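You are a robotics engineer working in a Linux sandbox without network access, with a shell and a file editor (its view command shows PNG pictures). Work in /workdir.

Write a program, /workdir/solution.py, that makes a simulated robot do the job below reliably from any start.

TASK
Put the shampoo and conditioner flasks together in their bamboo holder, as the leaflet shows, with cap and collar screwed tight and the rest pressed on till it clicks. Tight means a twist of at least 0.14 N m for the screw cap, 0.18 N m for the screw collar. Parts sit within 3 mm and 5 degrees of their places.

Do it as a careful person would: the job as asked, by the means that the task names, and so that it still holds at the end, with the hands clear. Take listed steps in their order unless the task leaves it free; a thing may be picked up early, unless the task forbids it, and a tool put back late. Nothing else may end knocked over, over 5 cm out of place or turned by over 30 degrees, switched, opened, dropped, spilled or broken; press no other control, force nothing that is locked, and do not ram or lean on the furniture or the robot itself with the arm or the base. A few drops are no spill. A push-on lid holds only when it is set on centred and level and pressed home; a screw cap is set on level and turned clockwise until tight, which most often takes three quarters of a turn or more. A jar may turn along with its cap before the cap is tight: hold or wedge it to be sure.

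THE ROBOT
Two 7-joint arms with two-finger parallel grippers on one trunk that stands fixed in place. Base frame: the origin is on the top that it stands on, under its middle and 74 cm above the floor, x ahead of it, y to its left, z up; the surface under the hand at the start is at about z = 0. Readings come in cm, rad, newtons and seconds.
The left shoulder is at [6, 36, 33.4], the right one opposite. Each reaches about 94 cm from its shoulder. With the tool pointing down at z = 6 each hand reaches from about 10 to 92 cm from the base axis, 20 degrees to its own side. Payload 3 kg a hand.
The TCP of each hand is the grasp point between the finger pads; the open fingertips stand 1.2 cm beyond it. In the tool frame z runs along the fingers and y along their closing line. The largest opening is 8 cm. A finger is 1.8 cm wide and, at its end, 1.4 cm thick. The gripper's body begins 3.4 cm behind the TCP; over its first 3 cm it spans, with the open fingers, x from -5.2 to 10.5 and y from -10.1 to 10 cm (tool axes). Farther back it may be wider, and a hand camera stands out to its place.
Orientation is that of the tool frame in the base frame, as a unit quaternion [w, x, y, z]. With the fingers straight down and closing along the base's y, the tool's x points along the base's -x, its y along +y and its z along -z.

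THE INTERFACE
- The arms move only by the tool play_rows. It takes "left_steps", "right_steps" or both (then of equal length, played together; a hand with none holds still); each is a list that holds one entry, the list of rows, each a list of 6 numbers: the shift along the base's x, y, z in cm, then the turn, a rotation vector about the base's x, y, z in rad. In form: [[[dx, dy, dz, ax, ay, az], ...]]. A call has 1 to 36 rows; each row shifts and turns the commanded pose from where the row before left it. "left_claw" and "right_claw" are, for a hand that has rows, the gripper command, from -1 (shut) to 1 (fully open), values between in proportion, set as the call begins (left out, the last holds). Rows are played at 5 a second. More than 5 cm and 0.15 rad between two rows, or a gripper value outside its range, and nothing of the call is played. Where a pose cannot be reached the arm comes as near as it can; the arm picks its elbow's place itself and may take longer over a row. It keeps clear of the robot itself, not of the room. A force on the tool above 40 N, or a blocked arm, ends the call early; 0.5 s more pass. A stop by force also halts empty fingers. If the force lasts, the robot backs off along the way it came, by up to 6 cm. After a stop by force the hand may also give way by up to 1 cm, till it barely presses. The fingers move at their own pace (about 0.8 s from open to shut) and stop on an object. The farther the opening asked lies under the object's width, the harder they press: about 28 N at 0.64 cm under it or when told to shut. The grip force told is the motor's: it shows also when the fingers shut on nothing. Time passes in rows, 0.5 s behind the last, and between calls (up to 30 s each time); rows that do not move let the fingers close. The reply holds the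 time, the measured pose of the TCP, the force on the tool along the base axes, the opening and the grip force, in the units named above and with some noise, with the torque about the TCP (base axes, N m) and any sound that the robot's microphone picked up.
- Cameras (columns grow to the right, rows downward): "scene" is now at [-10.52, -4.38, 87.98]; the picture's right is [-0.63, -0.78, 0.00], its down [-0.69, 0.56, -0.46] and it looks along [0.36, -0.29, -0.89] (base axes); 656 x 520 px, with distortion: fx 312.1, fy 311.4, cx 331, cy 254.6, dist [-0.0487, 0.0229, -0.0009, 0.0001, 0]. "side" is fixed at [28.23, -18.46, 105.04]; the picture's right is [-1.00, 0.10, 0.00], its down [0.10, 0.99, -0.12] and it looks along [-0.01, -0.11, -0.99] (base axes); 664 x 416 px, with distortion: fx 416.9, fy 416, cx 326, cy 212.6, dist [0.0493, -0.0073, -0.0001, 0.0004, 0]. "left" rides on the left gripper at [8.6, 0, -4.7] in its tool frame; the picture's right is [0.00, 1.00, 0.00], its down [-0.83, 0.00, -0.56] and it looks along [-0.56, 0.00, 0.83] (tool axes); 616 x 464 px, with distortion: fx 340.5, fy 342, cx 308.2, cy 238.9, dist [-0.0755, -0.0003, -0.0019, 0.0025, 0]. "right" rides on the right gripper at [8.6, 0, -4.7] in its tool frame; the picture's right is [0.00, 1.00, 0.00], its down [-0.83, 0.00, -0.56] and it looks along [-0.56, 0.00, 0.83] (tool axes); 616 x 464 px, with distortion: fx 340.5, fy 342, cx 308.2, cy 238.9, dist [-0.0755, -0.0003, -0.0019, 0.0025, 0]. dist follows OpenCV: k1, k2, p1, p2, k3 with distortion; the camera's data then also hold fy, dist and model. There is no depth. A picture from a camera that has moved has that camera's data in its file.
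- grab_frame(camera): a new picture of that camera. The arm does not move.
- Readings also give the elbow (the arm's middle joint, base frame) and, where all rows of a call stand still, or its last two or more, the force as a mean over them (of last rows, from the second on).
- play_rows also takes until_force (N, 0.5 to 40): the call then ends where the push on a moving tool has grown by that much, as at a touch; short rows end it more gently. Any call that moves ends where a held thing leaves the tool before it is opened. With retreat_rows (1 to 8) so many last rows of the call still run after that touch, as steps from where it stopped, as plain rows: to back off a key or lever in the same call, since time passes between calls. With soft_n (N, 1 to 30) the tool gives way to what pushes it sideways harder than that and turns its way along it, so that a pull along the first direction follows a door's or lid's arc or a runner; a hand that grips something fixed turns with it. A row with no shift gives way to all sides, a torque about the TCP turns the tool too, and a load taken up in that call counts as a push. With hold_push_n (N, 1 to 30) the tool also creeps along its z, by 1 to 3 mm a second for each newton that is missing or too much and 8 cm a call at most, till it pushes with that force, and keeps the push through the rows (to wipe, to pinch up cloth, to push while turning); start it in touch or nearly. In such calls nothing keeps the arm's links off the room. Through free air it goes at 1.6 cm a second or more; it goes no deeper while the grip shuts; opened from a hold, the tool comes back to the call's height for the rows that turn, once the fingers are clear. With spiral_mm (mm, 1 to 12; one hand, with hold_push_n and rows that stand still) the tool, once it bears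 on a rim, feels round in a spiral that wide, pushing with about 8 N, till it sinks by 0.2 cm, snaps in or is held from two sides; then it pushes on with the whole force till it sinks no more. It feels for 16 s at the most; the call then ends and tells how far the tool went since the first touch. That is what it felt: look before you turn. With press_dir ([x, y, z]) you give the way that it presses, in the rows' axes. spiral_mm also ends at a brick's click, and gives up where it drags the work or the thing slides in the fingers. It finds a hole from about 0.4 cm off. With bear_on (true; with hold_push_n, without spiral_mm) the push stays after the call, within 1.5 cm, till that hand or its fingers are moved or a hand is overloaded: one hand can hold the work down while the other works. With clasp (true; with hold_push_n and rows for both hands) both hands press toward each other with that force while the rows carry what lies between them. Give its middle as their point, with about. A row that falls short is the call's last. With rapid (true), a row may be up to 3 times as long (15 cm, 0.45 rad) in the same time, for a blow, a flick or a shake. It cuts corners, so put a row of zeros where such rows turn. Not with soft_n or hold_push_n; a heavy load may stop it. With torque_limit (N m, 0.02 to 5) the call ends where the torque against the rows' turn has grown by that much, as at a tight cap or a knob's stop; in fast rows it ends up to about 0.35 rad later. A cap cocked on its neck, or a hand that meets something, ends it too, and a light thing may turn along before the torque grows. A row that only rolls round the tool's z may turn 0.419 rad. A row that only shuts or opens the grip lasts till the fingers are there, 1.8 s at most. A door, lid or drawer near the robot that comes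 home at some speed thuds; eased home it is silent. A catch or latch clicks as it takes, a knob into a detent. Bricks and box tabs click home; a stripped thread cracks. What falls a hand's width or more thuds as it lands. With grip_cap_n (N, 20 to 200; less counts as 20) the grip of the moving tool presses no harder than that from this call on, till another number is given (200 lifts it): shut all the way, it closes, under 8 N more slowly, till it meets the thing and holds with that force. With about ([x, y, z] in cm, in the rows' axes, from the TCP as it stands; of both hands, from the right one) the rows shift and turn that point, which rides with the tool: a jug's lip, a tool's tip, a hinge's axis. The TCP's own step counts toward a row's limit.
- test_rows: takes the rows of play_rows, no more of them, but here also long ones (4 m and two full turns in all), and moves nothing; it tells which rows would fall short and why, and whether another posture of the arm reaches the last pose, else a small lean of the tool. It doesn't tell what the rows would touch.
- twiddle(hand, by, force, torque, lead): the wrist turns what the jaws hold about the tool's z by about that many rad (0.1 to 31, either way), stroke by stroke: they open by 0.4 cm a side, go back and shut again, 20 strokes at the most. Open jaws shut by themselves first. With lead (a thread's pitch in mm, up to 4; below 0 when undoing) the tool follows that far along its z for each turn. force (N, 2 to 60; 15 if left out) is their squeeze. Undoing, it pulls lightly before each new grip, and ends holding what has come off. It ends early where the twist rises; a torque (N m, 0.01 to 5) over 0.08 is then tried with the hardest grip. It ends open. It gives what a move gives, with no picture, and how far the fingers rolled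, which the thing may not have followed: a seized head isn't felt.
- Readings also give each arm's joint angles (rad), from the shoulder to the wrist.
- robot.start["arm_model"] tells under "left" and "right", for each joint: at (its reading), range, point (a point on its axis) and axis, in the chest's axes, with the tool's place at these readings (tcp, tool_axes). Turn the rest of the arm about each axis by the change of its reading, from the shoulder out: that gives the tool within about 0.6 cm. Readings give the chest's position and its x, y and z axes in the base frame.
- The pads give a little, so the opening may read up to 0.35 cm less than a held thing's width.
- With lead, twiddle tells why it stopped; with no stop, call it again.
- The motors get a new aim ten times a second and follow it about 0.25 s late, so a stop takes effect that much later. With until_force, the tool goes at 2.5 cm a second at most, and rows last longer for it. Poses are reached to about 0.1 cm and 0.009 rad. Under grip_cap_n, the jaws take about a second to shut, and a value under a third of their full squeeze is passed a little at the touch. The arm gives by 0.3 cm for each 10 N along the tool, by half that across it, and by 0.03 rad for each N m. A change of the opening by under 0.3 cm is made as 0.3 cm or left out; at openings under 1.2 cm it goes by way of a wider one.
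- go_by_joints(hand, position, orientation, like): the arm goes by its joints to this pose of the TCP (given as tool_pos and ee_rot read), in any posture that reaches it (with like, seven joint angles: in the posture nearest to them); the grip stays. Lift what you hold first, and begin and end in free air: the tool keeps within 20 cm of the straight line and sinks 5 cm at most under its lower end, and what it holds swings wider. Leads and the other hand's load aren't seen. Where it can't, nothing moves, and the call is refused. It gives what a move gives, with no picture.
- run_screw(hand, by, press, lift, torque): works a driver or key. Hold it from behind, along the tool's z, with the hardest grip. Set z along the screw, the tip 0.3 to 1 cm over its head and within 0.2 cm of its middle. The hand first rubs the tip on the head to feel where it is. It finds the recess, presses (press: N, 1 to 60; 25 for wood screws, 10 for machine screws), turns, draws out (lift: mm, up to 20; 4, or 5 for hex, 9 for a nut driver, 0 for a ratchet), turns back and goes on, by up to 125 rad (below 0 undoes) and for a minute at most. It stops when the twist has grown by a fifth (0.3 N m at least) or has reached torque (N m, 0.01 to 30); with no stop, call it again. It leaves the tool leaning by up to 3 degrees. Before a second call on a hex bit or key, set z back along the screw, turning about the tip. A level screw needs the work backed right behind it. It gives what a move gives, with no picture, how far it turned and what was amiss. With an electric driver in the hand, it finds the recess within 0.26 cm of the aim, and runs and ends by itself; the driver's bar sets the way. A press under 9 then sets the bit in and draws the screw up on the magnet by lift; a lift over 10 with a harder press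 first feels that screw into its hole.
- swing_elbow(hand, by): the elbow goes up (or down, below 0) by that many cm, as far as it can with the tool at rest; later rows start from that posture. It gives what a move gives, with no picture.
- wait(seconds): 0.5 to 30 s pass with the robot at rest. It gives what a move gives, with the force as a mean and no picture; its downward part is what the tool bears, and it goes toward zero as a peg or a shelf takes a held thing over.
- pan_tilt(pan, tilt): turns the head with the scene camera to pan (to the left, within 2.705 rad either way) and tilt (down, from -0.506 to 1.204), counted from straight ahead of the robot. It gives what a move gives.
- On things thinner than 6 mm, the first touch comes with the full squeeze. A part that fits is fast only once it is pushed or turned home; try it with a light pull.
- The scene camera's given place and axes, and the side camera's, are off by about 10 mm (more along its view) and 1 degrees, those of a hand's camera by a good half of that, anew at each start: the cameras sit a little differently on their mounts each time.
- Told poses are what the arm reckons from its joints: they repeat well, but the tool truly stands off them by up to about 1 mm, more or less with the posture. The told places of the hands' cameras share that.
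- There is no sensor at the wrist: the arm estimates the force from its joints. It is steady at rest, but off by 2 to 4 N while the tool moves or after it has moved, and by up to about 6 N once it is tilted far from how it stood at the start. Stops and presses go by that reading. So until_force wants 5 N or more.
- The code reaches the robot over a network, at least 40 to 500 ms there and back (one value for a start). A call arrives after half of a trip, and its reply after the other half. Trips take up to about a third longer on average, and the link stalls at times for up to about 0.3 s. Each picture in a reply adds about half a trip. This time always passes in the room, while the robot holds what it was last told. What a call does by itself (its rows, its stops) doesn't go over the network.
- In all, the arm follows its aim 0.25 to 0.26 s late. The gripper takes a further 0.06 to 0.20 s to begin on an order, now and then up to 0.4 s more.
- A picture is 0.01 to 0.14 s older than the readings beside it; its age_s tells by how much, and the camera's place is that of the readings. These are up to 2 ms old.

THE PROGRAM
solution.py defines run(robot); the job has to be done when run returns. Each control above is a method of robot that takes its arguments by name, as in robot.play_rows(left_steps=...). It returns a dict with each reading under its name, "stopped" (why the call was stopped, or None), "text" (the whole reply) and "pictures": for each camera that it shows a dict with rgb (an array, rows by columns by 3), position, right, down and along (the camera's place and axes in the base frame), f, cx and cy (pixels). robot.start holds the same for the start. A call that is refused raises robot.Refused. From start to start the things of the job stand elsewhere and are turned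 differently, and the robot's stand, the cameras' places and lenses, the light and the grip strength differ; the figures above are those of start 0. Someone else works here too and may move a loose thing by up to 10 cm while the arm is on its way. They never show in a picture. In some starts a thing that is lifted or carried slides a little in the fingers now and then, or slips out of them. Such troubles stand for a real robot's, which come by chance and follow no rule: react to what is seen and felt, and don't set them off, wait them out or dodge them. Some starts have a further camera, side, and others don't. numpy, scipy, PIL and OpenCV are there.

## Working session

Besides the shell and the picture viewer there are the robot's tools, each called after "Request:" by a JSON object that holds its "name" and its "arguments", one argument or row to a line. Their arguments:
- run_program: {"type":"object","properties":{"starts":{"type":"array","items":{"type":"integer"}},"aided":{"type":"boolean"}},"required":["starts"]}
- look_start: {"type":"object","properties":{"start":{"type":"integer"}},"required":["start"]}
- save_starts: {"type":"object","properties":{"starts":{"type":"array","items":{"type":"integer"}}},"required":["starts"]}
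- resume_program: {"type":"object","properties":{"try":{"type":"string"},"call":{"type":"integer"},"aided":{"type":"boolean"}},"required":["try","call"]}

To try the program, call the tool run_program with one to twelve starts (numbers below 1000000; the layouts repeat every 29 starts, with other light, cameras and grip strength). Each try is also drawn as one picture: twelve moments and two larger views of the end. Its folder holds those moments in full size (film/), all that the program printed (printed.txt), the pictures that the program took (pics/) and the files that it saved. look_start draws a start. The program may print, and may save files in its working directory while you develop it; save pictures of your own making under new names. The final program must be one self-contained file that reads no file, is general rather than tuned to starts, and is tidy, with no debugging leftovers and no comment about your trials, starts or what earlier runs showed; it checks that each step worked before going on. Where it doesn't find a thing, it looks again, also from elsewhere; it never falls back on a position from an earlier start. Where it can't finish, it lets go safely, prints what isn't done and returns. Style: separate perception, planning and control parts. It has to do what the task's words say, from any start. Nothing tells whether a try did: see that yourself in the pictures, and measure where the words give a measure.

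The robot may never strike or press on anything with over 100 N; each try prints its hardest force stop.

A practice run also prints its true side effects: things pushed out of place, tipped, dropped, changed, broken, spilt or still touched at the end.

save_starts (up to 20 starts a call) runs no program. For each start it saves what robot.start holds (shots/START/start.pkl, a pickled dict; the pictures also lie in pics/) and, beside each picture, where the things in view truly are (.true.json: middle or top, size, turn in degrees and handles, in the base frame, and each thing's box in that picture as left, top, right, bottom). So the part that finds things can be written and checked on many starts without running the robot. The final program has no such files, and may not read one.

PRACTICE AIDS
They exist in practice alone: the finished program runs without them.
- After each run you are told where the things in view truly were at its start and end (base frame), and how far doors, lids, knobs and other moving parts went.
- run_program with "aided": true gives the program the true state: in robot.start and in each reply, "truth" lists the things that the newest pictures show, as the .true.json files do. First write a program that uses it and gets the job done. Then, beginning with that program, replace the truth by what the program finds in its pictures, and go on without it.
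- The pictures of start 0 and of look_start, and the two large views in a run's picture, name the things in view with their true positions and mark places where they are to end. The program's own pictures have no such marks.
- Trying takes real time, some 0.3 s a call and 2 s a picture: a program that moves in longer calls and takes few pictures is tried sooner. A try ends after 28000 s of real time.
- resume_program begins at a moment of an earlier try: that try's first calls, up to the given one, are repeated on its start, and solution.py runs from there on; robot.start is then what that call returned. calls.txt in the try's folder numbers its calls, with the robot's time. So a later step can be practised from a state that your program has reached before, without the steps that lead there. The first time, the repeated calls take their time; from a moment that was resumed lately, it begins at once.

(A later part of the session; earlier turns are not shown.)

Request:
{"name": "run_program", "arguments": {
  "starts": [144,145,146,147,148,149,150,151]
}}

```text
start 144: the program ran to its end; ended at 895 s after 460 calls; force stops 0; side effects: none; picture: runs/020_start144/film.png
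truly, at the start (base frame, cm): flask holder middle [33.9, -18.5, 2.1], turned -149.0 degrees; shampoo flask middle [24.5, -32.2, 2.0], turned -75.0 degrees; conditioner flask middle [26.1, -37.4, 7.6], turned 20.0 degrees; inner vial middle [44.8, -44.8, 2.4], turned -114.0 degrees; neck plug middle [32.8, -4.2, 0.9], turned 31.0 degrees; screw cap middle [12.3, 5.0, 1.2], turned -99.0 degrees; oval compartment middle [25.7, 5.8, 2.1], turned 174.0 degrees; short flask top middle [21.9, -4.3, 1.2], turned 135.0 degrees; nozzle insert middle [52.1, -22.2, 1.0], turned -66.0 degrees; screw collar middle [22.0, -27.5, 0.9], turned 41.0 degrees; tall flask top middle [66.2, -29.4, 2.1], turned 72.0 degrees; leaflet middle [52.4, 1.9, 13.3], turned -43.0 degrees
truly, at the end (base frame, cm): flask holder middle [33.9, -18.5, 2.1], turned -149.0 degrees; shampoo flask middle [38.5, -16.2, 8.9], turned 30.0 degrees; conditioner flask middle [29.6, -21.5, 8.9], turned -150.0 degrees; inner vial middle [29.6, -21.5, 15.1], turned -39.0 degrees; neck plug middle [38.5, -16.2, 16.4], turned 16.0 degrees; screw cap middle [38.5, -16.2, 16.4], turned 104.0 degrees; oval compartment middle [38.5, -16.2, 16.8], turned 30.0 degrees; short flask top middle [38.5, -16.2, 19.3], turned 30.0 degrees; nozzle insert middle [29.6, -21.5, 17.9], turned 144.0 degrees; screw collar middle [29.6, -21.5, 16.0], turned 105.0 degrees; tall flask top middle [29.6, -21.5, 17.3], turned 30.0 degrees
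Both flasks are put together in their holder.
cpu 97 robot time 893.8 views 73 calls 457 MB 288
BAD 0 LOST 2 REFUSED 0 again [] CHECK unaided

start 145: the program ran to its end; ended at 1051 s after 518 calls; force stops 2, the hardest at 132 N; side effects: wf hood is still touched; picture: runs/020_start145/film.png
truly, at the start (base frame, cm): flask holder middle [29.8, -22.0, 2.1], turned -45.0 degrees; shampoo flask middle [18.2, -6.6, 7.6], turned 43.0 degrees; conditioner flask middle [44.3, -39.0, 7.6], turned -147.0 degrees; inner vial middle [46.0, -28.6, 2.4], turned -95.0 degrees; neck plug middle [37.7, -10.6, 0.9], turned 162.0 degrees; screw cap middle [13.5, -24.9, 1.2], turned 24.0 degrees; oval compartment middle [7.4, -16.1, 2.1], turned 137.0 degrees; short flask top middle [11.6, 1.3, 1.2], turned -152.0 degrees; nozzle insert middle [20.3, -31.1, 1.0], turned -135.0 degrees; screw collar middle [45.5, -50.0, 0.9], turned 138.0 degrees; tall flask top middle [29.2, -42.3, 2.1], turned -81.0 degrees; leaflet middle [60.0, -2.0, 13.3], turned -36.0 degrees
truly, at the end (base frame, cm): flask holder middle [33.8, -33.7, 4.1], turned 177.0 degrees; shampoo flask middle [37.0, -34.7, 11.9], turned -4.0 degrees; conditioner flask middle [44.2, -37.4, 2.1], turned 170.0 degrees; inner vial middle [45.3, -31.2, 2.2], turned 172.0 degrees; neck plug middle [34.9, -35.1, 19.1], turned -7.0 degrees; screw cap middle [34.9, -35.1, 19.1], turned -125.0 degrees; oval compartment middle [34.8, -35.2, 19.5], turned -3.0 degrees; short flask top middle [11.6, 1.3, 1.2], turned -152.0 degrees; nozzle insert middle [45.7, -28.5, 2.2], turned 177.0 degrees; screw collar middle [45.4, -30.3, 2.2], turned 170.0 degrees; tall flask top middle [15.7,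 21.6, 71.9], turned 86.0 degrees
shampoo flask: things have moved about the screw cap
tall flask top: the tall flask top slipped out of the fingers
tall flask top: the left arm was stopped (stopped (left hand): the force on the tool passed its limit at 132 N
Stopped: the flask holder is nowhere to be seen.
Not done: tall flask top, short flask top
cpu 94 robot time 1050.0 views 100 calls 515 MB 301
BAD 0 LOST 2 REFUSED 5 again [] CHECK unaided

start 146: the program ran to its end; ended at 951 s after 486 calls; force stops 0; side effects: none; picture: runs/020_start146/film.png
truly, at the start (base frame, cm): flask holder middle [29.1, -26.7, 2.1], turned 73.0 degrees; shampoo flask middle [29.7, 0.3, 7.6], turned -26.0 degrees; conditioner flask middle [54.9, -39.1, 7.6], turned -2.0 degrees; inner vial middle [7.2, -24.3, 2.4], turned -66.0 degrees; neck plug middle [6.6, -11.3, 0.9], turned 78.0 degrees; screw cap middle [10.5, -5.9, 1.2], turned 172.0 degrees; oval compartment middle [15.6, 3.7, 2.1], turned -50.0 degrees; short flask top middle [23.8, -9.9, 1.2], turned 8.0 degrees; nozzle insert middle [47.6, -22.5, 1.0], turned 125.0 degrees; screw collar middle [41.1, -14.7, 0.9], turned -101.0 degrees; tall flask top middle [46.8, -31.6, 2.1], turned -129.0 degrees; leaflet middle [62.4, -10.4, 13.3], turned -40.0 degrees
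truly, at the end (base frame, cm): flask holder middle [29.1, -26.7, 2.1], turned 73.0 degrees; shampoo flask middle [27.1, -31.6, 8.9], turned -107.0 degrees; conditioner flask middle [30.2, -21.6, 8.9], turned 72.0 degrees; inner vial middle [30.2, -21.6, 15.1], turned 118.0 degrees; neck plug middle [27.1, -31.6, 16.4], turned -156.0 degrees; screw cap middle [27.1, -31.6, 16.4], turned -53.0 degrees; oval compartment middle [27.1, -31.6, 16.8], turned -107.0 degrees; short flask top middle [27.1, -31.6, 19.3], turned -106.0 degrees; nozzle insert middle [30.2, -21.6, 17.9], turned 91.0 degrees; screw collar middle [30.2, -21.6, 16.0], turned -39.0 degrees; tall flask top middle [30.2, -21.6, 17.3], turned -108.0 degrees
inner vial: the left hand fell short (None)
inner vial: the inner vial slipped out of the fingers
inner vial: the inner vial slipped out of the fingers
inner vial: the right arm has no way (it found no way there; nothing moved)
screw collar: the screw collar slipped out of the fingers
Both flasks are put together in their holder.
cpu 89 robot time 950.9 views 82 calls 483 MB 300
BAD 0 LOST 0 REFUSED 4 again [] CHECK unaided

start 147: the program ran to its end; ended at 918 s after 418 calls; force stops 0; side effects: none; picture: runs/020_start147/film.png
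truly, at the start (base frame, cm): flask holder middle [30.0, 40.1, 2.1], turned 147.0 degrees; shampoo flask middle [60.5, 41.9, 7.6], turned -96.0 degrees; conditioner flask middle [23.8, 10.5, 7.6], turned -153.0 degrees; inner vial middle [17.2, 19.2, 2.4], turned 37.0 degrees; neck plug middle [51.5, 23.6, 0.9], turned -72.0 degrees; screw cap middle [58.2, 27.0, 1.2], turned 80.0 degrees; oval compartment middle [34.7, 57.5, 2.1], turned -172.0 degrees; short flask top middle [49.6, 32.6, 1.2], turned 135.0 degrees; nozzle insert middle [15.4, 6.2, 1.0], turned 70.0 degrees; screw collar middle [34.6, 6.8, 0.9], turned -145.0 degrees; tall flask top middle [39.5, 21.1, 2.1], turned 150.0 degrees; leaflet middle [54.6, 0.0, 13.3], turned -132.0 degrees
truly, at the end (base frame, cm): flask holder middle [31.9, 36.7, 2.1], turned 148.0 degrees; shampoo flask middle [36.1, 33.6, 8.9], turned 148.0 degrees; conditioner flask middle [27.2, 39.2, 8.9], turned 147.0 degrees; inner vial middle [27.2, 39.1, 15.1], turned 45.0 degrees; neck plug middle [36.1, 33.6, 16.4], turned -134.0 degrees; screw cap middle [36.1, 33.6, 16.4], turned -59.0 degrees; oval compartment middle [36.1, 33.6, 16.8], turned -32.0 degrees; short flask top middle [36.1, 33.6, 19.3], turned 147.0 degrees; nozzle insert middle [27.2, 39.1, 17.9], turned 35.0 degrees; screw collar middle [27.2, 39.2, 16.0], turned -125.0 degrees; tall flask top middle [27.2, 39.2, 17.3], turned -33.0 degrees
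Both flasks are put together in their holder.
cpu 82 robot time 917.0 views 69 calls 415 MB 276
BAD 0 LOST 0 REFUSED 0 again [] CHECK unaided

start 148: the program ran to its end; ended at 871 s after 471 calls; force stops 0; side effects: none; picture: runs/020_start148/film.png
truly, at the start (base frame, cm): flask holder middle [33.9, 22.6, 2.1], turned -135.0 degrees; shampoo flask middle [63.3, 40.3, 7.6], turned 41.0 degrees; conditioner flask middle [21.3, 9.8, 7.6], turned 97.0 degrees; inner vial middle [20.7, 31.5, 2.4], turned -139.0 degrees; neck plug middle [35.0, 39.1, 0.9], turned 79.0 degrees; screw cap middle [41.2, 36.6, 1.2], turned -110.0 degrees; oval compartment middle [36.6, 46.5, 2.1], turned -39.0 degrees; short flask top middle [49.9, 42.0, 1.2], turned 168.0 degrees; nozzle insert middle [20.0, -4.5, 1.0], turned -156.0 degrees; screw collar middle [41.1, 16.5, 0.9], turned -163.0 degrees; tall flask top middle [13.8, 22.1, 2.1], turned -146.0 degrees; leaflet middle [56.8, 5.3, 13.3], turned -133.0 degrees
truly, at the end (base frame, cm): flask holder middle [33.9, 22.6, 2.1], turned -135.0 degrees; shampoo flask middle [37.9, 26.1, 8.9], turned 45.0 degrees; conditioner flask middle [30.5, 18.7, 8.9], turned 43.0 degrees; inner vial middle [30.6, 18.7, 15.1], turned 161.0 degrees; neck plug middle [37.9, 26.1, 16.4], turned -145.0 degrees; screw cap middle [37.9, 26.1, 16.4], turned 161.0 degrees; oval compartment middle [37.9, 26.1, 16.8], turned -135.0 degrees; short flask top middle [37.9, 26.1, 19.3], turned -135.0 degrees; nozzle insert middle [30.6, 18.7, 17.9], turned 112.0 degrees; screw collar middle [30.5, 18.7, 16.0], turned 171.0 degrees; tall flask top middle [30.5, 18.7, 17.3], turned -137.0 degrees
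Both flasks are put together in their holder.
cpu 86 robot time 870.7 views 80 calls 468 MB 269
BAD 0 LOST 0 REFUSED 0 again [] CHECK unaided

start 149: the program ran to its end; ended at 907 s after 460 calls; force stops 1, the hardest at 40 N; side effects: none; picture: runs/020_start149/film.png
truly, at the start (base frame, cm): flask holder middle [45.7, 35.1, 2.1], turned 48.0 degrees; shampoo flask middle [17.8, 29.0, 7.6], turned 70.0 degrees; conditioner flask middle [28.1, 14.8, 7.6], turned 37.0 degrees; inner vial middle [19.1, 16.7, 2.4], turned 136.0 degrees; neck plug middle [46.7, 54.5, 0.9], turned -174.0 degrees; screw cap middle [65.3, 37.0, 1.2], turned -150.0 degrees; oval compartment middle [43.3, 15.6, 2.1], turned 10.0 degrees; short flask top middle [31.9, 50.3, 1.2], turned 88.0 degrees; nozzle insert middle [23.1, 6.1, 1.0], turned 17.0 degrees; screw collar middle [24.9, -13.6, 0.9], turned 54.0 degrees; tall flask top middle [28.2, -0.2, 2.1], turned 47.0 degrees; leaflet middle [59.4, 6.2, 13.3], turned -142.0 degrees
truly, at the end (base frame, cm): flask holder middle [45.8, 35.0, 2.1], turned 48.0 degrees; shampoo flask middle [42.1, 31.4, 8.9], turned -131.0 degrees; conditioner flask middle [49.0, 39.1, 8.9], turned 47.0 degrees; inner vial middle [48.9, 39.2, 15.1], turned -138.0 degrees; neck plug middle [42.1, 31.4, 16.4], turned -96.0 degrees; screw cap middle [42.1, 31.4, 16.4], turned 95.0 degrees; oval compartment middle [52.5, -11.8, 2.4], turned -118.0 degrees; short flask top middle [31.9, 50.3, 1.2], turned 88.0 degrees; nozzle insert middle [48.9, 39.2, 17.9], turned -102.0 degrees; screw collar middle [49.0, 39.1, 16.0], turned 168.0 degrees; tall flask top middle [28.2, -0.2, 2.1], turned 47.0 degrees
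shampoo flask: the shampoo flask slipped out of the fingers
conditioner flask: the conditioner flask slipped out of the fingers
neck plug: the left arm was stopped (stopped (left hand): the force on the tool passed its limit at 40 N (the 
screw cap: things have moved about the screw cap
oval compartment: the oval compartment slipped out of the fingers
Stopped: the oval compartment is nowhere to be seen.
Not done: oval compartment, tall flask top, short flask top
cpu 105 robot time 906.8 views 81 calls 457 MB 268
BAD 0 LOST 1 REFUSED 0 again [] CHECK unaided

start 150: the program ran to its end; ended at 872 s after 443 calls; force stops 0; side effects: none; picture: runs/020_start150/film.png
truly, at the start (base frame, cm): flask holder middle [36.2, -24.5, 2.1], turned -34.0 degrees; shampoo flask middle [27.7, -33.0, 7.6], turned -33.0 degrees; conditioner flask middle [29.6, -49.4, 7.6], turned -128.0 degrees; inner vial middle [18.0, -30.1, 2.4], turned 76.0 degrees; neck plug middle [2.8, -22.2, 0.9], turned -115.0 degrees; screw cap middle [31.5, -4.2, 1.2], turned -174.0 degrees; oval compartment middle [21.7, 5.2, 2.1], turned -148.0 degrees; short flask top middle [17.8, -16.2, 1.2], turned 115.0 degrees; nozzle insert middle [65.5, -37.9, 1.0], turned -165.0 degrees; screw collar middle [47.7, -18.9, 0.9], turned -102.0 degrees; tall flask top middle [53.4, -34.7, 2.1], turned -134.0 degrees; leaflet middle [53.6, -0.4, 13.3], turned -48.0 degrees
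truly, at the end (base frame, cm): flask holder middle [36.2, -24.5, 2.1], turned -34.0 degrees; shampoo flask middle [32.1, -21.3, 8.9], turned 146.0 degrees; conditioner flask middle [40.8, -27.0, 8.9], turned 146.0 degrees; inner vial middle [40.8, -27.0, 15.1], turned 57.0 degrees; neck plug middle [32.1, -21.3, 16.4], turned 136.0 degrees; screw cap middle [32.1, -21.3, 16.4], turned 173.0 degrees; oval compartment middle [32.1, -21.3, 16.8], turned -35.0 degrees; short flask top middle [32.1, -21.3, 19.3], turned 144.0 degrees; nozzle insert middle [40.8, -27.0, 17.9], turned 11.0 degrees; screw collar middle [40.8, -27.0, 16.0], turned 129.0 degrees; tall flask top middle [40.8, -27.0, 17.3], turned -34.0 degrees
screw collar: things have moved about the screw collar
Both flasks are put together in their holder.
cpu 77 robot time 871.6 views 77 calls 440 MB 300
BAD 0 LOST 1 REFUSED 0 again [] CHECK unaided

start 151: the program ran to its end; ended at 834 s after 427 calls; force stops 0; side effects: none; picture: runs/020_start151/film.png
truly, at the start (base frame, cm): flask holder middle [44.5, -27.2, 2.1], turned -113.0 degrees; shampoo flask middle [29.3, 2.6, 7.6], turned -5.0 degrees; conditioner flask middle [64.1, -41.9, 7.6], turned -169.0 degrees; inner vial middle [28.2, -42.3, 2.4], turned -53.0 degrees; neck plug middle [24.9, -7.0, 0.9], turned -25.0 degrees; screw cap middle [12.6, -9.3, 1.2], turned -32.0 degrees; oval compartment middle [7.6, -18.8, 2.1], turned 13.0 degrees; short flask top middle [19.7, -13.9, 1.2], turned 79.0 degrees; nozzle insert middle [57.7, -33.3, 1.0], turned -106.0 degrees; screw collar middle [20.4, -30.6, 0.9], turned 67.0 degrees; tall flask top middle [24.5, -50.4, 2.1], turned -140.0 degrees; leaflet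 middle [53.6, 4.0, 13.3], turned -46.0 degrees
truly, at the end (base frame, cm): flask holder middle [44.5, -27.2, 2.1], turned -113.0 degrees; shampoo flask middle [46.9, -22.6, 8.9], turned -114.0 degrees; conditioner flask middle [42.9, -32.2, 8.9], turned -113.0 degrees; inner vial middle [42.9, -32.2, 15.1], turned -119.0 degrees; neck plug middle [46.9, -22.6, 16.4], turned -17.0 degrees; screw cap middle [46.9, -22.6, 16.4], turned -54.0 degrees; oval compartment middle [46.9, -22.6, 16.8], turned 67.0 degrees; short flask top middle [46.9, -22.6, 19.3], turned 67.0 degrees; nozzle insert middle [42.9, -32.2, 17.9], turned -176.0 degrees; screw collar middle [42.9, -32.2, 16.0], turned 112.0 degrees; tall flask top middle [42.9, -32.2, 17.3], turned -113.0 degrees
Both flasks are put together in their holder.
cpu 92 robot time 833.4 views 77 calls 424 MB 265
BAD 0 LOST 0 REFUSED 0 again [] CHECK unaided
```

View /workdir/runs/020_start145/film.png

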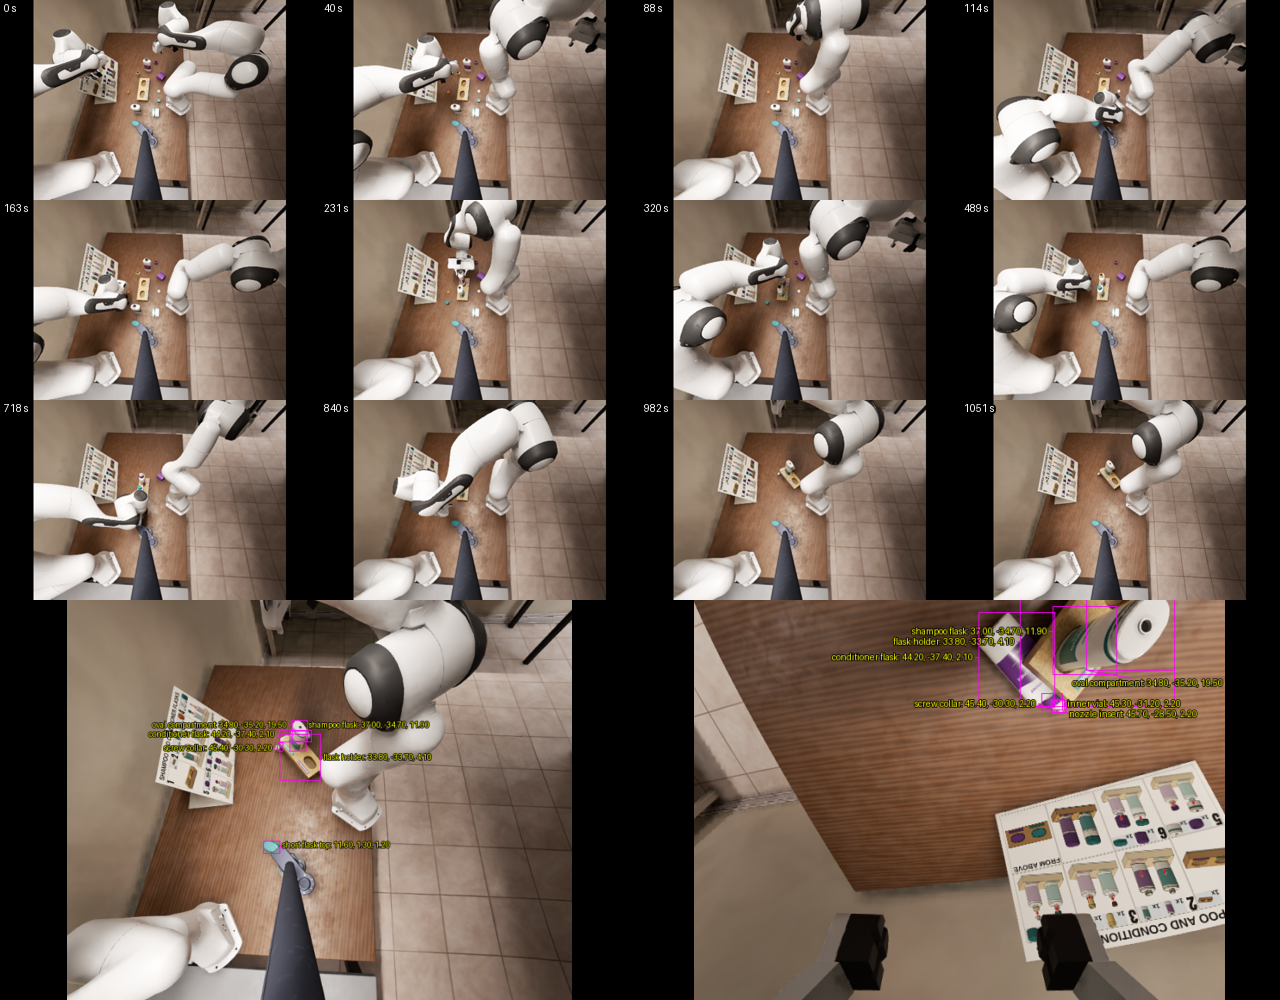

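```bash
cd /workdir && grep -n "tall flask top" runs/020_start145/log.txt | head -3; awk '/carry_out tall flask top/{f=1} f' runs/020_start145/log.txt | cut -c1-260 | head -70
```

```text
8:   v2 found tall flask top [ 29.8 -41.7   2.1] tilt 90 
174:#389 t=782.9 carry_out tall flask top left cost 16.6 lean 15 at [ 29.1 -42.    3.4] spot [22.8  0.   2.1]
175:   v71 sight tall flask top by [0.02 0.06 0.  ] 
#389 t=782.9 carry_out tall flask top left cost 16.6 lean 15 at [ 29.1 -42.    3.4] spot [22.8  0.   2.1]
   v71 sight tall flask top by [0.02 0.06 0.  ] 
  #396 play_rows left {'until_force': 14.0} t=803.6 p=[29.07, -41.81, 3.37] F=[1.2, 0.1, -1.5] o=7.94  
   v72 sight tall flask top by [-0.01 -0.03 -0.  ] 
  #402 play_rows left {} t=811.0 p=[29.16, -42.28, 5.04] F=[0.9, -0.4, 1.4] o=0.2 stopped in row 1 (left hand): the held thing left the tool; the commanded pose is now the measured one 
tall flask top: the tall flask top slipped out of the fingers
#402 t=811.0 look_at 
#404 t=814.7 look_at 
#409 t=831.9 look_at 
#411 t=833.7 look_at 
#413 t=836.3 look_at 
#418 t=850.0 look_at 
#420 t=852.4 look_at 
#420 t=852.4 look_at 
#425 t=865.3 look_at 
#428 t=870.9 look_at 
  #429 go_by_joints right {} t=875.1 p=[19.96, -9.64, 20.04] F=[4.4, -5.3, -1.9] o=5.04 stopped (right hand): the force on the tool passed its limit at 40 N (the readings are from after the stop); the commanded pose is now the measured on 
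#429 t=875.1 look_at 
  #430 go_by_joints right {} t=878.2 p=[57.79, -41.5, 19.41] F=[1.1, 0.0, -1.8] o=5.11  ['heard: thud']
#434 t=887.5 look_at 
#437 t=891.8 look_at 
#440 t=897.1 look_at 
  #441 go_by_joints REFUSED it found no way there; nothing moved
  #443 go_by_joints REFUSED it found no way there; nothing moved
  #444 go_by_joints REFUSED it found no way there; nothing moved
  #449 go_by_joints REFUSED it found no way there; nothing moved
  #450 go_by_joints REFUSED it found no way there; nothing moved
  #451 go_by_joints left {} t=907.8 p=[11.37, -3.54, 16.28] F=[-0.7, 1.6, 5.2] o=0.2 stopped (left hand): the force on the tool passed its limit at 132 N (the readings are from after the stop); the commanded pose is now the measured on 
tall flask top: the left arm was stopped (stopped (left hand): the force on the tool passed its limit at 132 N (the readings are from after the stop); the commanded pose is now the measured one)
#452 t=908.7 look_at 
#455 t=912.7 look_at 
#460 t=927.4 look_at 
#462 t=929.2 look_at 
#464 t=932.5 look_at 
   v89 LOST flask holder by [0. 0. 0. 0. 0. 0.] 
#466 t=936.6 look_at 
#468 t=942.0 look_at 
#473 t=954.7 look_at 
#475 t=957.6 look_at 
#477 t=960.9 look_at 
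#480 t=969.8 look_at 
#482 t=972.3 look_at 
#485 t=979.2 look_at 
#488 t=988.3 look_at 
#488 t=988.3 look_at 
#488 t=988.3 look_at 
#493 t=1001.6 look_at 
#495 t=1003.7 look_at 
#500 t=1014.2 look_at 
#503 t=1023.4 look_at 
#503 t=1023.4 look_at 
#505 t=1026.3 look_at 
#508 t=1035.8 look_at 
#508 t=1035.8 look_at 
#508 t=1035.8 look_at 
#511 t=1042.5 look_at 
#511 t=1042.5 look_at 
#511 t=1042.5 look_at 
#514 t=1049.1 look_at 
#514 t=1049.1 look_at 
Stopped: the flask holder is nowhere to be seen.
#514 t=1049.1 withdraw 
Not done: tall flask top, short flask top
cpu 94 robot time 1050.0 views 100 calls 515 MB 301
```

```bash
cd /workdir && python3 dev/calls.py 020_start145 394 404 | cut -c1-250; python3 dev/calls.py 020_start145 424 431 | cut -c1-330;  python3 dev/calls.py 020_start145 440 454 | cut -c1-330; cat dev/calls.py; ls runs/020_start145/pics | wc -l
```

```text
394 grab_frame left {} None None None None None 
395 play_rows left {} (2, [0.18, -1.15, -4.38, -0.0, 0.0, 0.0]) [28.94, -40.81, 7.73] [1.0, 0.2, -1.0] 7.94 [1.084, 1.04, 0.272, 1.222, -0.29, 0.656, -3.163] 
396 play_rows left {'until_force': 14.0} (9, [0.18, -1.09, -4.35, -0.0, 0.0, 0.0]) [29.07, -41.81, 3.37] [1.2, 0.1, -1.5] 7.94 [1.107, 1.176, 0.267, 1.086, -0.302, 0.656, -3.17] 
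397 grab_frame left {} None None None None None 
398 play_rows left {} (2, [0.05, -0.09, 0.01, -0.0, 0.0, 0.0]) [29.08, -41.95, 3.38] [1.8, 0.1, -1.7] 7.94 [1.108, 1.182, 0.267, 1.073, -0.3, 0.66, -3.17] 
399 play_rows left {} (2, [0.04, 0.05, 0.0, -0.0, 0.0, 0.0]) [29.17, -41.86, 3.39] [2.2, 0.1, -2.1] 7.94 [1.108, 1.178, 0.264, 1.079, -0.3, 0.658, -3.161] 
400 play_rows left {} (2, [-0.05, -0.04, -0.01, 0.0, -0.0, -0.01]) [29.12, -41.92, 3.35] [1.4, -0.4, -2.5] 7.94 [1.108, 1.183, 0.267, 1.073, -0.302, 0.661, -3.17] 
401 play_rows left {'left_claw': -1.0} (1, [0.0, 0.0, 0.0, 0.0, 0.0, 0.0]) [29.15, -41.95, 3.49] [3.9, -0.6, -0.4] 4.42 [1.105, 1.178, 0.271, 1.08, -0.302, 0.654, -3.171] 
402 play_rows left {} (1, [0.0, 0.0, 0.8, 0.0, 0.0, 0.0]) [29.16, -42.28, 5.04] [0.9, -0.4, 1.4] 0.2 [1.101, 1.155, 0.278, 1.086, -0.304, 0.667, -3.17] stopped in row 1 (left hand): the held thing left the tool; the commanded pose is now the 
403 go_by_joints left {} None [36.75, -29.9, 22.43] [1.5, 0.3, -1.6] 0.2 [1.012, 0.59, 0.103, 1.546, 0.197, 0.881, -1.119] 
404 grab_frame left {} None None None None None 
424 go_by_joints left {} None [17.52, 21.42, 73.85] [1.4, -0.1, -0.3] 0.2 [0.911, -0.749, -0.002, 1.6, -0.003, 2.201, -0.789] 
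425 go_by_joints right {} None [49.18, -44.71, 48.64] [0.8, -1.2, -1.5] 5.11 [-0.188, -0.401, -0.007, 2.101, -0.005, 1.401, -0.791] 
426 go_by_joints right {} None [33.73, -73.01, 17.09] [1.0, 0.2, -1.9] 5.11 [-0.565, 0.131, -0.372, 2.332, 0.094, 0.935, -3.096] 
427 grab_frame right {} None None None None None 
428 play_rows right {} (1, [0.0, 0.0, 1.17, 0.0, 0.0, 0.0]) [33.71, -72.91, 18.31] [0.6, -0.9, -2.0] 5.11 [-0.564, 0.101, -0.374, 2.33, 0.079, 0.963, -3.084] 
429 go_by_joints right {} None [19.96, -9.64, 20.04] [4.4, -5.3, -1.9] 5.04 [0.419, -0.304, 0.478, 2.712, 0.492, 1.23, -0.52] stopped (right hand): the force on the tool passed its limit at 40 N (the readings are fro
430 go_by_joints right {} None [57.79, -41.5, 19.41] [1.1, 0.0, -1.8] 5.11 [-0.005, 0.12, -0.101, 2.309, 0.021, 0.714, 0.401] 
431 grab_frame right {} None None None None None 
440 play_rows left {} (1, [0.0, 0.0, 1.11, 0.0, 0.0, 0.0]) [37.56, 18.03, 18.24] [2.0, 0.1, -1.7] 0.2 [-0.546, -1.018, 1.384, 2.85, 1.304, 0.852, -0.272] 
441 go_by_joints it found no way there; nothing moved
442 go_by_joints left {} None [21.73, 7.18, 12.09] [0.9, -1.3, -0.2] 0.2 [-0.374, -0.255, 1.491, 2.697, 0.398, 0.873, -1.311] 
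443 go_by_joints it found no way there; nothing moved
444 go_by_joints it found no way there; nothing moved
445 go_by_joints left {} None [18.41, 4.65, 12.44] [6.5, 4.8, 0.8] 0.2 [-0.3, -0.061, 1.478, 2.662, 0.18, 0.876, -1.566] 
446 go_by_joints left {} None [15.17, 1.91, 13.53] [4.0, 2.6, -0.9] 0.2 [-0.295, 0.127, 1.548, 2.611, -0.052, 0.909, -1.831] 
447 go_by_joints left {} None [9.72, -3.96, 17.1] [1.4, 1.1, -1.4] 0.2 [-0.239, 0.403, 1.649, 2.538, -0.38, 0.915, -2.445] 
448 grab_frame left {} None None None None None 
449 go_by_joints it found no way there; nothing moved
450 go_by_joints it found no way there; nothing moved
451 go_by_joints left {} None [11.37, -3.54, 16.28] [-0.7, 1.6, 5.2] 0.2 [-0.232, 0.332, 1.62, 2.543, -0.37, 0.902, -2.346] stopped (left hand): the force on the tool passed its limit at 132 N (the readings are fro
452 play_rows left {} (1, [0.0, 0.0, 2.04, 0.0, 0.0, 0.0]) [11.33, -3.47, 18.25] [1.2, 0.8, -1.6] 0.2 [-0.337, 0.368, 1.738, 2.527, -0.38, 0.97, -2.33] 
453 go_by_joints left {} None [36.73, -29.86, 26.43] [0.6, 1.6, 2.0] 0.2 [0.646, 0.614, 0.567, 1.517, -0.124, 0.953, -0.932] 
454 go_by_joints left {} None [36.75, -29.84, 22.47] [1.4, 1.3, 0.5] 0.2 [0.653, 0.66, 0.552, 1.55, -0.145, 0.878, -0.932] 
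import json,sys,numpy as np
C=json.load(open(f'/workdir/runs/{sys.argv[1]}/calls.json'))
for i in range(int(sys.argv[2]),int(sys.argv[3])+1):
    n,k,r=C[i]; h=k.get('hand') or k.get('camera') or ('left' if 'left_steps' in k else 'right'); rows=k.get(h+'_steps')
    if isinstance(r,str): print(i,n,r); continue
    print(i,n,h,{a:b for a,b in k.items() if a not in(h+'_steps','position','orientation','like','hand','camera')},None if rows is None else (len(rows[0]),np.sum(rows[0],0).round(2).tolist()),*[r.get(h+x) for x in('_tool_pos','_ft_force','_opening','_joint angles')],(r.get('stopped') or '')[:90])
214
```

```bash
cd /workdir && cat dev/k_coll.py dev/k_arm.py
```

```text
# --------------------------------------------------------------------------
# Planning: free space. The robot is a set of spheres, things are rounded boxes.
# --------------------------------------------------------------------------

ARM_SPHERES = np.array([   # link, x, y, z, radius
    (1, 0, 0, -18, 5.9), (1, 0, 0, -14, 5.9), (1, 0, -1, -9.5, 6), (1, 0, -3, -4, 6.3),
    (1, 0, -7.5, 0, 6), (2, 0, 0, 2, 6), (2, 0, 0, 7.5, 6), (2, 0, -6, 3, 6), (2, 0, -12, 0, 6), (2, 0, -17, 0, 6),
    (3, 0, 0, -10, 6), (3, 0, 0, -6, 5), (3, 8, 6, 0, 5.5), (3, 8, 2, 0, 5.5),
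    (4, 0, 0, 2, 5.5), (4, 0, 0, 6, 5.5), (4, -8, 6, 0, 5.5), (4, -8, 9.5, 0, 6),
    (5, 0, 0, -22, 6), (5, 0, 5, -18, 5), (5, 0, 8, -14, 3.3), (5, 0, 9, -9, 3.5), (5, 0, 9.5, -5, 3.7),
    (5, 0, 7.5, 0, 5.8), (5, 0, 4.5, 0, 5.5), (6, 0, 0, 0, 5), (6, 8.5, -1, 0, 5), (6, 8, 3.5, 0, 5.2),
    (7, 0, 0, 7, 4.8), (7, 3, 3, 8, 3), (7, 5, 5, 8.5, 2.6)], float)
SPHERE_LINK = ARM_SPHERES[:, 0].astype(int)
TRUNK = SPHERE_LINK <= 2
FOREARM = SPHERE_LINK >= 5
FINGER_REACH = 1.2      # fingertips beyond the TCP
PALM_DEPTH = 3.4        # gripper body behind the TCP
WIDEST = 8.0
FINGER_SPHERES = 16
CAMERA_PLACE = np.array([8.6, 0, -4.7])
CAMERA_SIGHT = unit([-0.562, 0, 0.827])
CAMERA_AXES = np.c_[[0, 1, 0], np.cross(CAMERA_SIGHT, [0, 1, 0]), CAMERA_SIGHT]


def spheres_in(low, high, radius):
    """Spheres (n, 4) that fill a box."""
    axes = []
    for a, b in zip(low, high):
        count = math.ceil((b - a - 2 * radius) / (1.3 * radius) - 1e-6) + 1
        axes.append(np.linspace(a + radius, b - radius, count) if count > 1 else [(a + b) / 2])
    centres = np.stack(np.meshgrid(*axes, indexing="ij"), -1).reshape(-1, 3)
    return np.c_[centres, np.full(len(centres), radius)]


HAND_SPHERES = np.vstack([
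    spheres_in((-2.1, -10.3, -6.0), (2.1, 10.3, -PALM_DEPTH), 1.3),
    spheres_in((-3.1, -10.4, -11.0), (3.1, 10.4, -4.8), 3.1),
    spheres_in((-5.4, -2.1, -7.9), (-3.0, 2.1, -3.6), 1.2),
    [(9.2, 0, -5.6, 1.9), (6.6, 0, -7.2, 1.3), (4.4, 0, -8.6, 1.3)]])


def tool_spheres(opening, load=None):
    """Spheres of the gripper, and of what it carries, in the tool frame."""
    half = opening / 2
    fingers = [(x, side * (half + y), z, r) for side in (-1, 1) for x in (-0.3, 0.3)
               for y, z, r in ((0.7, 0.5, 0.7), (0.8, -0.5, 0.8), (1.4, -1.6, 0.8), (1.8, -2.8, 0.9))]
    return np.vstack([fingers, HAND_SPHERES] + ([] if load is None else [load]))


def placed_spheres(frames, spheres):
    return spheres[:, :3] @ frames[..., :3, :3].swapaxes(-1, -2) + frames[..., None, :3, 3]


def arm_spheres(frames):
    local = np.c_[ARM_SPHERES[:, 1:4], np.ones(len(ARM_SPHERES))]
    return np.einsum("nsij,sj->nsi", frames[:, SPHERE_LINK, :3, :], local)


class Solid:
    """A box whose edges along its z are rounded."""

    def __init__(self, T, half, corner=0.0):
        self.T, self.corner = T, corner
        self.half = np.array(half, float) - [corner, corner, 0]

    def distance(self, points):
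        d = np.abs((points - self.T[:3, 3]) @ self.T[:3, :3]) - self.half
        x, y, z = d[..., 0], d[..., 1], d[..., 2]
        flat = np.hypot(np.maximum(x, 0), np.maximum(y, 0)) + np.minimum(np.maximum(x, y), 0) - self.corner
        return np.hypot(np.maximum(flat, 0), np.maximum(z, 0)) + np.minimum(np.maximum(flat, z), 0)


CAMERA_MAST = [Solid(pose([0, 0, 4]), (5, 5, 4.5), 5), Solid(pose([-1.7, 0, 9.85]), (8.7, 2.8, 1), 0.6),
               Solid(pose([-7, 0, 46], turn([0, -0.16, 0])), (3, 2.7, 37), 1),
               Solid(pose([-10, 0, 86]), (11, 11, 9), 11)]
ARM_FEET = [Solid(pose([x, y, half[2]]), half, corner) for y in (-36, 36) for x, half, corner in (
    (6, (9.85, 9.85, 8), 9.85), (-0.8, (8.7, 9.6, 0.9), 2), (-0.8, (8, 9, 5.5), 3))]


class Space:
    """What one hand has to keep clear of: the table, things, the mast and the other arm."""

    def __init__(self, hand, solids, other_joints=None):
        self.hand, self.solids, self.other = hand, solids + CAMERA_MAST + ARM_FEET, None
        if other_joints is not None:
            frames = link_frames(other_hand(hand), other_joints)
            tool = np.array([(0, y, -6, 6.0) for y in (-6, 0, 6)] + [(7, 0, -5, 4.5), (0, 0, 0, 6)])
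            self.other = np.vstack([np.c_[arm_spheres(frames)[0], ARM_SPHERES[:, 4]],
                                    np.c_[placed_spheres(frames[0, 8], tool), tool[:, 3]]])

    @staticmethod
    def gap(centres, radii, solids, fingers=0):
        """Clearance of sets of spheres; the first few, the fingers, may come close to the table."""
        heights = centres[..., 2] - radii
        heights[..., :fingers] += np.where(heights[..., :fingers] > 0.2, 2.0, 0.0)
        gap = heights.min(-1)
        low, high = centres.reshape(-1, 3).min(0), centres.reshape(-1, 3).max(0)
        for solid in solids:
            if solid.distance((low + high) / 2) < np.linalg.norm(high - low) / 2 + radii.max() + 5:
                gap = np.minimum(gap, (solid.distance(centres) - radii).min(-1))
        return gap

    def tool_gap(self, poses, tool):
        """Clearance of the tool alone at each pose."""
        return self.gap(placed_spheres(poses, tool), tool[:, 3], self.solids, FINGER_SPHERES)

    def arm_gap(self, joints):
        """Clearance of the arm's links in each posture, less a margin for their coarse model."""
        frames = link_frames(self.hand, joints)
        centres, radii = arm_spheres(frames), ARM_SPHERES[:, 4]
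        gap = self.gap(centres[:, ~TRUNK], radii[~TRUNK], self.solids) - 0.7
        tool = np.array([(0, y, -7, 3.5) for y in (-7, -3.5, 0, 3.5, 7)] + [(9.2, 0, -5.6, 1.9), (0, 0, -1, 3)])
        outer = np.concatenate([centres[:, FOREARM], placed_spheres(frames[:, 8], tool)], 1)
        outer_radii = np.r_[radii[FOREARM], tool[:, 3]]
        apart = np.linalg.norm(outer[:, :, None] - centres[:, None, TRUNK], axis=-1)
        gap = np.minimum(gap, (apart - outer_radii[:, None] - radii[TRUNK]).min((1, 2)) - 1.0)
        if self.other is not None:
            moving = np.concatenate([centres[:, ~TRUNK], outer[:, -len(tool):]], 1)
            apart = np.linalg.norm(moving[:, :, None] - self.other[:, :3], axis=-1)
            moving_radii = np.r_[radii[~TRUNK], tool[:, 3]]
            gap = np.minimum(gap, (apart - moving_radii[:, None] - self.other[:, 3]).min((1, 2)) - 1.3)
        return gap

    def full_gap(self, joints, tool):
        return np.minimum(self.arm_gap(joints), self.tool_gap(link_frames(self.hand, joints)[:, 8], tool))


def other_hand(hand):
    return "right" if hand == "left" else "left"


EASY_POSTURE = np.array([0.2, 0.0, 0.0, 2.1, 0.0, 1.1, -0.785])
POSTURE_WEIGHT = np.array([0.1, 0.15, 0.45, 0.05, 0.25, 0.05, 0.03])


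def posture_cost(joints):
    """How awkward postures are: far from the easy one, or near a joint's end."""
    room = np.minimum(joints - JOINT_LOW, JOINT_HIGH - joints)
    return ((joints - EASY_POSTURE) ** 2) @ POSTURE_WEIGHT + (np.maximum(0, 1 - room / 0.45) ** 2).sum(-1) * 3


def best_postures(space, T, count=1, near=None):
    """The easiest clear postures for a tool pose, with their costs."""
    joints = postures(space.hand, T)
    joints = joints[joint_room(joints) > 0.09]
    cost = posture_cost(joints)
    if near is not None:
        cost = cost + 0.15 * ((joints - near) ** 2).sum(-1)
    order = np.argsort(cost)
    for batch in (order[:48:2], order[48::4]):
        if len(batch):
            gap = space.arm_gap(joints[batch])
            total = cost[batch] + np.maximum(0, 3 - gap) * 0.3
            ranked = [(total[i], joints[batch[i]]) for i in np.argsort(total) if gap[i] > 0.3]
            if ranked:
                return ranked[:count]
    return []


def plan_route(space, start, goal, tool):
    """Postures that lead from start to goal by straight moves of the joints, well clear of things; or None."""
    wide, fair, narrow = (Router(space, start, goal, tool, margin) for margin in (2.5, 1.5, 0.7))
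    return wide.hop() or fair.hop() or wide.search(120) or fair.search(120) or narrow.hop() or narrow.search(400)


class Router:
    """Finds ways between two postures that keep a margin; less is let pass near the ends."""

    def __init__(self, space, start, goal, tool, margin):
        self.space, self.ends, self.tool, self.margin = space, np.array([start, goal]), tool, margin
        self.end_gap = np.minimum(space.full_gap(self.ends, tool) - 0.25, margin)
        self.end_place = link_frames(space.hand, self.ends)[:, 8, :3, 3]

    def blocked(self, way):
        places = link_frames(self.space.hand, way)[:, 8, :3, 3]
        away = np.linalg.norm(places[:, None] - self.end_place, axis=-1)
        needed = np.minimum((self.end_gap + self.margin * away / 20).min(1), self.margin)
        return self.space.full_gap(way, self.tool) < needed

    def advance(self, a, b):
        """The posture up to which the straight way from a to b is clear: b itself, one short of it, or None."""
        way = np.linspace(a, b, max(3, int(np.abs(a - b).max() / 0.035)))
        for first in range(0, len(way), 16):
            blocked = self.blocked(way[first:first + 16])
            if blocked.any():
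                last = first + blocked.argmax() - 3
                return way[last] if last > 2 else None
        return b

    def hop(self):
        """The straight way, or one over things: up from the start and down to the goal."""
        start, goal = self.ends
        if self.advance(start, goal) is goal:
            return [goal]
        tools = [tool_at(self.space.hand, end) for end in self.ends]
        for height in np.arange(min(self.end_place[:, 2]) + 4, max(self.end_place[:, 2]) + 22, 4):
            rises = [follow(self.space.hand, end, shifted(T, max(0, height - T[2, 3]) * UP), 4)
                     for end, T in zip(self.ends, tools)]
            if all(rise is not None for rise in rises):
                way = [start, rises[0][-1], rises[1][-1], goal]
                if all(self.advance(a, b) is b for a, b in zip(way, way[1:])):
                    return self.shortened(way)
        return None

    def search(self, effort):
        """Grows a tree of postures from either end till they meet."""
        start, goal = self.ends
        random, trees = np.random.default_rng(effort), [[(start, None)], [(goal, None)]]
        for attempt in range(effort):
            share = random.uniform(0, 0.6)
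            aim = (1 - share) * self.ends[attempt % 2] + share * self.ends[1 - attempt % 2]
            aim = aim + random.normal(0, 0.1 + attempt / 300, 7)
            aim[[1, 3]] -= random.uniform(0, 0.5, 2)
            aim, tips = np.clip(aim, JOINT_LOW + 0.15, JOINT_HIGH - 0.15), {}
            for side in (attempt % 2, 1 - attempt % 2):
                parent = min(trees[side], key=lambda node: np.linalg.norm(node[0] - aim))
                reached = self.advance(parent[0], aim)
                if reached is None:
                    break
                tips[side] = (reached, parent)
                trees[side].append(tips[side])
                if len(tips) == 2 and reached is aim:
                    return self.shortened(self.branch(tips[0])[::-1] + self.branch(tips[1])[1:])
                aim = reached
        return None

    def branch(self, node):
        return [] if node is None else [node[0]] + self.branch(node[1])

    def shortened(self, way):
        kept = [0]
        while kept[-1] < len(way) - 1:
            kept.append(next(k for k in range(len(way) - 1, kept[-1], -1)
                             if k == kept[-1] + 1 or self.advance(way[kept[-1]], way[k]) is way[k]))
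        return [way[k] for k in kept[1:]]


# --------------------------------------------------------------------------
# Planning: arm kinematics. The left arm is the mirror image of the right one.
# --------------------------------------------------------------------------

LINKS = [(0, 33.4, 0), (0, 0, -PI / 2), (0, 31.6, PI / 2), (8.25, 0, PI / 2),
         (-8.25, 38.4, -PI / 2), (0, 0, PI / 2), (8.8, 0, PI / 2)]   # a, d, alpha
JOINT_SIGN = np.array([1, 1, 1, -1, 1, -1, 1.0])
JOINT_ZERO = np.array([0, 0, 0, 0, 0, PI, PI / 4])
JOINT_LOW = np.array([-2.862, -1.728, -2.862, 0.105, -2.862, -0.576, -3.648])
JOINT_HIGH = np.array([2.862, 1.728, 2.862, 2.95, 2.862, 3.124, 2.077])
WRIST_BEND = 5
ARM_BASE = pose([6, -36, 0])
WRIST_TO_TCP = pose([0, 0, 20.71], yawed(3 * PI / 4))
MIRROR = np.diag([1.0, -1, 1, 1])


def link_step(index, angle):
    a, d, alpha = LINKS[index]
    ca, sa, c, s = math.cos(alpha), math.sin(alpha), np.cos(angle), np.sin(angle)
    T = np.zeros(np.shape(angle) + (4, 4))
    T[..., 0, 0], T[..., 0, 1], T[..., 0, 3] = c, -s, a
    T[..., 1, 0], T[..., 1, 1], T[..., 1, 2], T[..., 1, 3] = s * ca, c * ca, -sa, -sa * d
    T[..., 2, 0], T[..., 2, 1], T[..., 2, 2], T[..., 2, 3] = s * sa, c * sa, ca, ca * d
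    T[..., 3, 3] = 1
    return T


def link_frames(hand, joints):
    """Frames (n, 9, 4, 4) of the base, the seven links and the tool for n postures."""
    angles = np.atleast_2d(joints) * JOINT_SIGN + JOINT_ZERO
    frames = [np.broadcast_to(ARM_BASE, (len(angles), 4, 4))]
    for i in range(7):
        frames.append(frames[-1] @ link_step(i, angles[:, i]))
    frames.append(frames[-1] @ WRIST_TO_TCP)
    frames = np.stack(frames, 1)
    if hand == "left":
        frames = MIRROR @ frames
        frames[:, 8] = frames[:, 8] @ MIRROR
    return frames


def tool_at(hand, joints):
    return link_frames(hand, joints)[0, 8]


def foot_of(hand):
    return (MIRROR @ ARM_BASE if hand == "left" else ARM_BASE)[:3, 3]


def joint_room(joints):
    return np.minimum(joints - JOINT_LOW, JOINT_HIGH - joints).min(-1)


def postures(hand, T, step=0.06):
    """Postures (n, 7) that put the tool at T, sampled along the arm's spare freedom."""
    if hand == "left":
        T = MIRROR @ T @ MIRROR
    q7 = np.tile(np.arange(-2.84, 2.85, step), 2)
    branch = np.repeat([1.0, -1.0], len(q7) // 2)
    F6 = inverse(ARM_BASE) @ T @ inverse(WRIST_TO_TCP) @ np.linalg.inv(link_step(6, q7))
    R6 = F6[:, :3, :3]
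    v = np.einsum("nji,nj->ni", R6, [0, 0, LINKS[0][1]] - F6[:, :3, 3])
    upper, fore, offset = LINKS[2][1], LINKS[4][1], LINKS[3][0]
    l1, l2 = math.hypot(upper, offset), math.hypot(fore, offset)
    with np.errstate(invalid="ignore", divide="ignore"):
        inner = np.arccos((l1 ** 2 + l2 ** 2 - (v ** 2).sum(1)) / (2 * l1 * l2))
        q4 = inner - PI - math.atan2(offset, upper) - math.atan2(offset, fore)
        sx = offset - offset * np.cos(q4) - upper * np.sin(q4)
        sz = -fore + offset * np.sin(q4) - upper * np.cos(q4)
        q6 = np.arctan2(v[:, 0], v[:, 1]) + branch * np.arccos(sz / np.hypot(v[:, 0], v[:, 1]))
        q6 = (q6 + 1) % (2 * PI) - 1
        q5 = np.arctan2(v[:, 2] / sx, (v[:, 0] * np.cos(q6) - v[:, 1] * np.sin(q6)) / sx)
    ok = np.isfinite(q5)
    q4, q5, q6, q7 = q4[ok], q5[ok], q6[ok], q7[ok]
    R3 = R6[ok] @ (link_step(3, q4) @ link_step(4, q5) @ link_step(5, q6))[:, :3, :3].transpose(0, 2, 1)
    found = []
    for s in (1, -1):
        found.append(np.c_[np.arctan2(s * R3[:, 1, 2], s * R3[:, 0, 2]), s * np.arccos(np.clip(R3[:, 2, 2], -1, 1)),
                           np.arctan2(s * R3[:, 2, 1], -s * R3[:, 2, 0]), q4, q5, q6, q7])
    joints = (np.vstack(found) - JOINT_ZERO) * JOINT_SIGN
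    return joints[joint_room(joints) > 0]


def follow(hand, joints, target, spacing=2.0):
    """Postures along the tool's straight way to target, or None where the joints give out."""
    start = tool_at(hand, joints)
    gap = pose_gap(start, target)
    count = max(1, math.ceil(max(np.linalg.norm(gap[:3]) / spacing, np.linalg.norm(gap[3:]) / 0.12)))
    sign = JOINT_SIGN * (-1 if hand == "left" else 1)
    weight = np.r_[np.full(3, 0.03), np.ones(3)]
    way, q = [], np.array(joints, float)
    for k in range(1, count + 1):
        goal = stepped(start, gap * k / count)
        for _ in range(8):
            frames = link_frames(hand, q)[0]
            error = pose_gap(frames[8], goal) * weight
            if np.abs(error).max() < 2e-3:
                break
            axes = frames[1:8, :3, 2] * sign[:, None]
            J = np.c_[np.cross(axes, frames[8, :3, 3] - frames[1:8, :3, 3]), axes].T * weight[:, None]
            room = np.minimum(q - JOINT_LOW, JOINT_HIGH - q)
            ease = np.clip(room / 0.25, 0.05, 1) ** 2
            q = q + ease * (J.T @ np.linalg.solve((J * ease) @ J.T + 1e-4 * np.eye(6), error))
        else:
            return None
        if joint_room(q) < 0.02:
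            return None
        way.append(q)
    return np.array(way)
```

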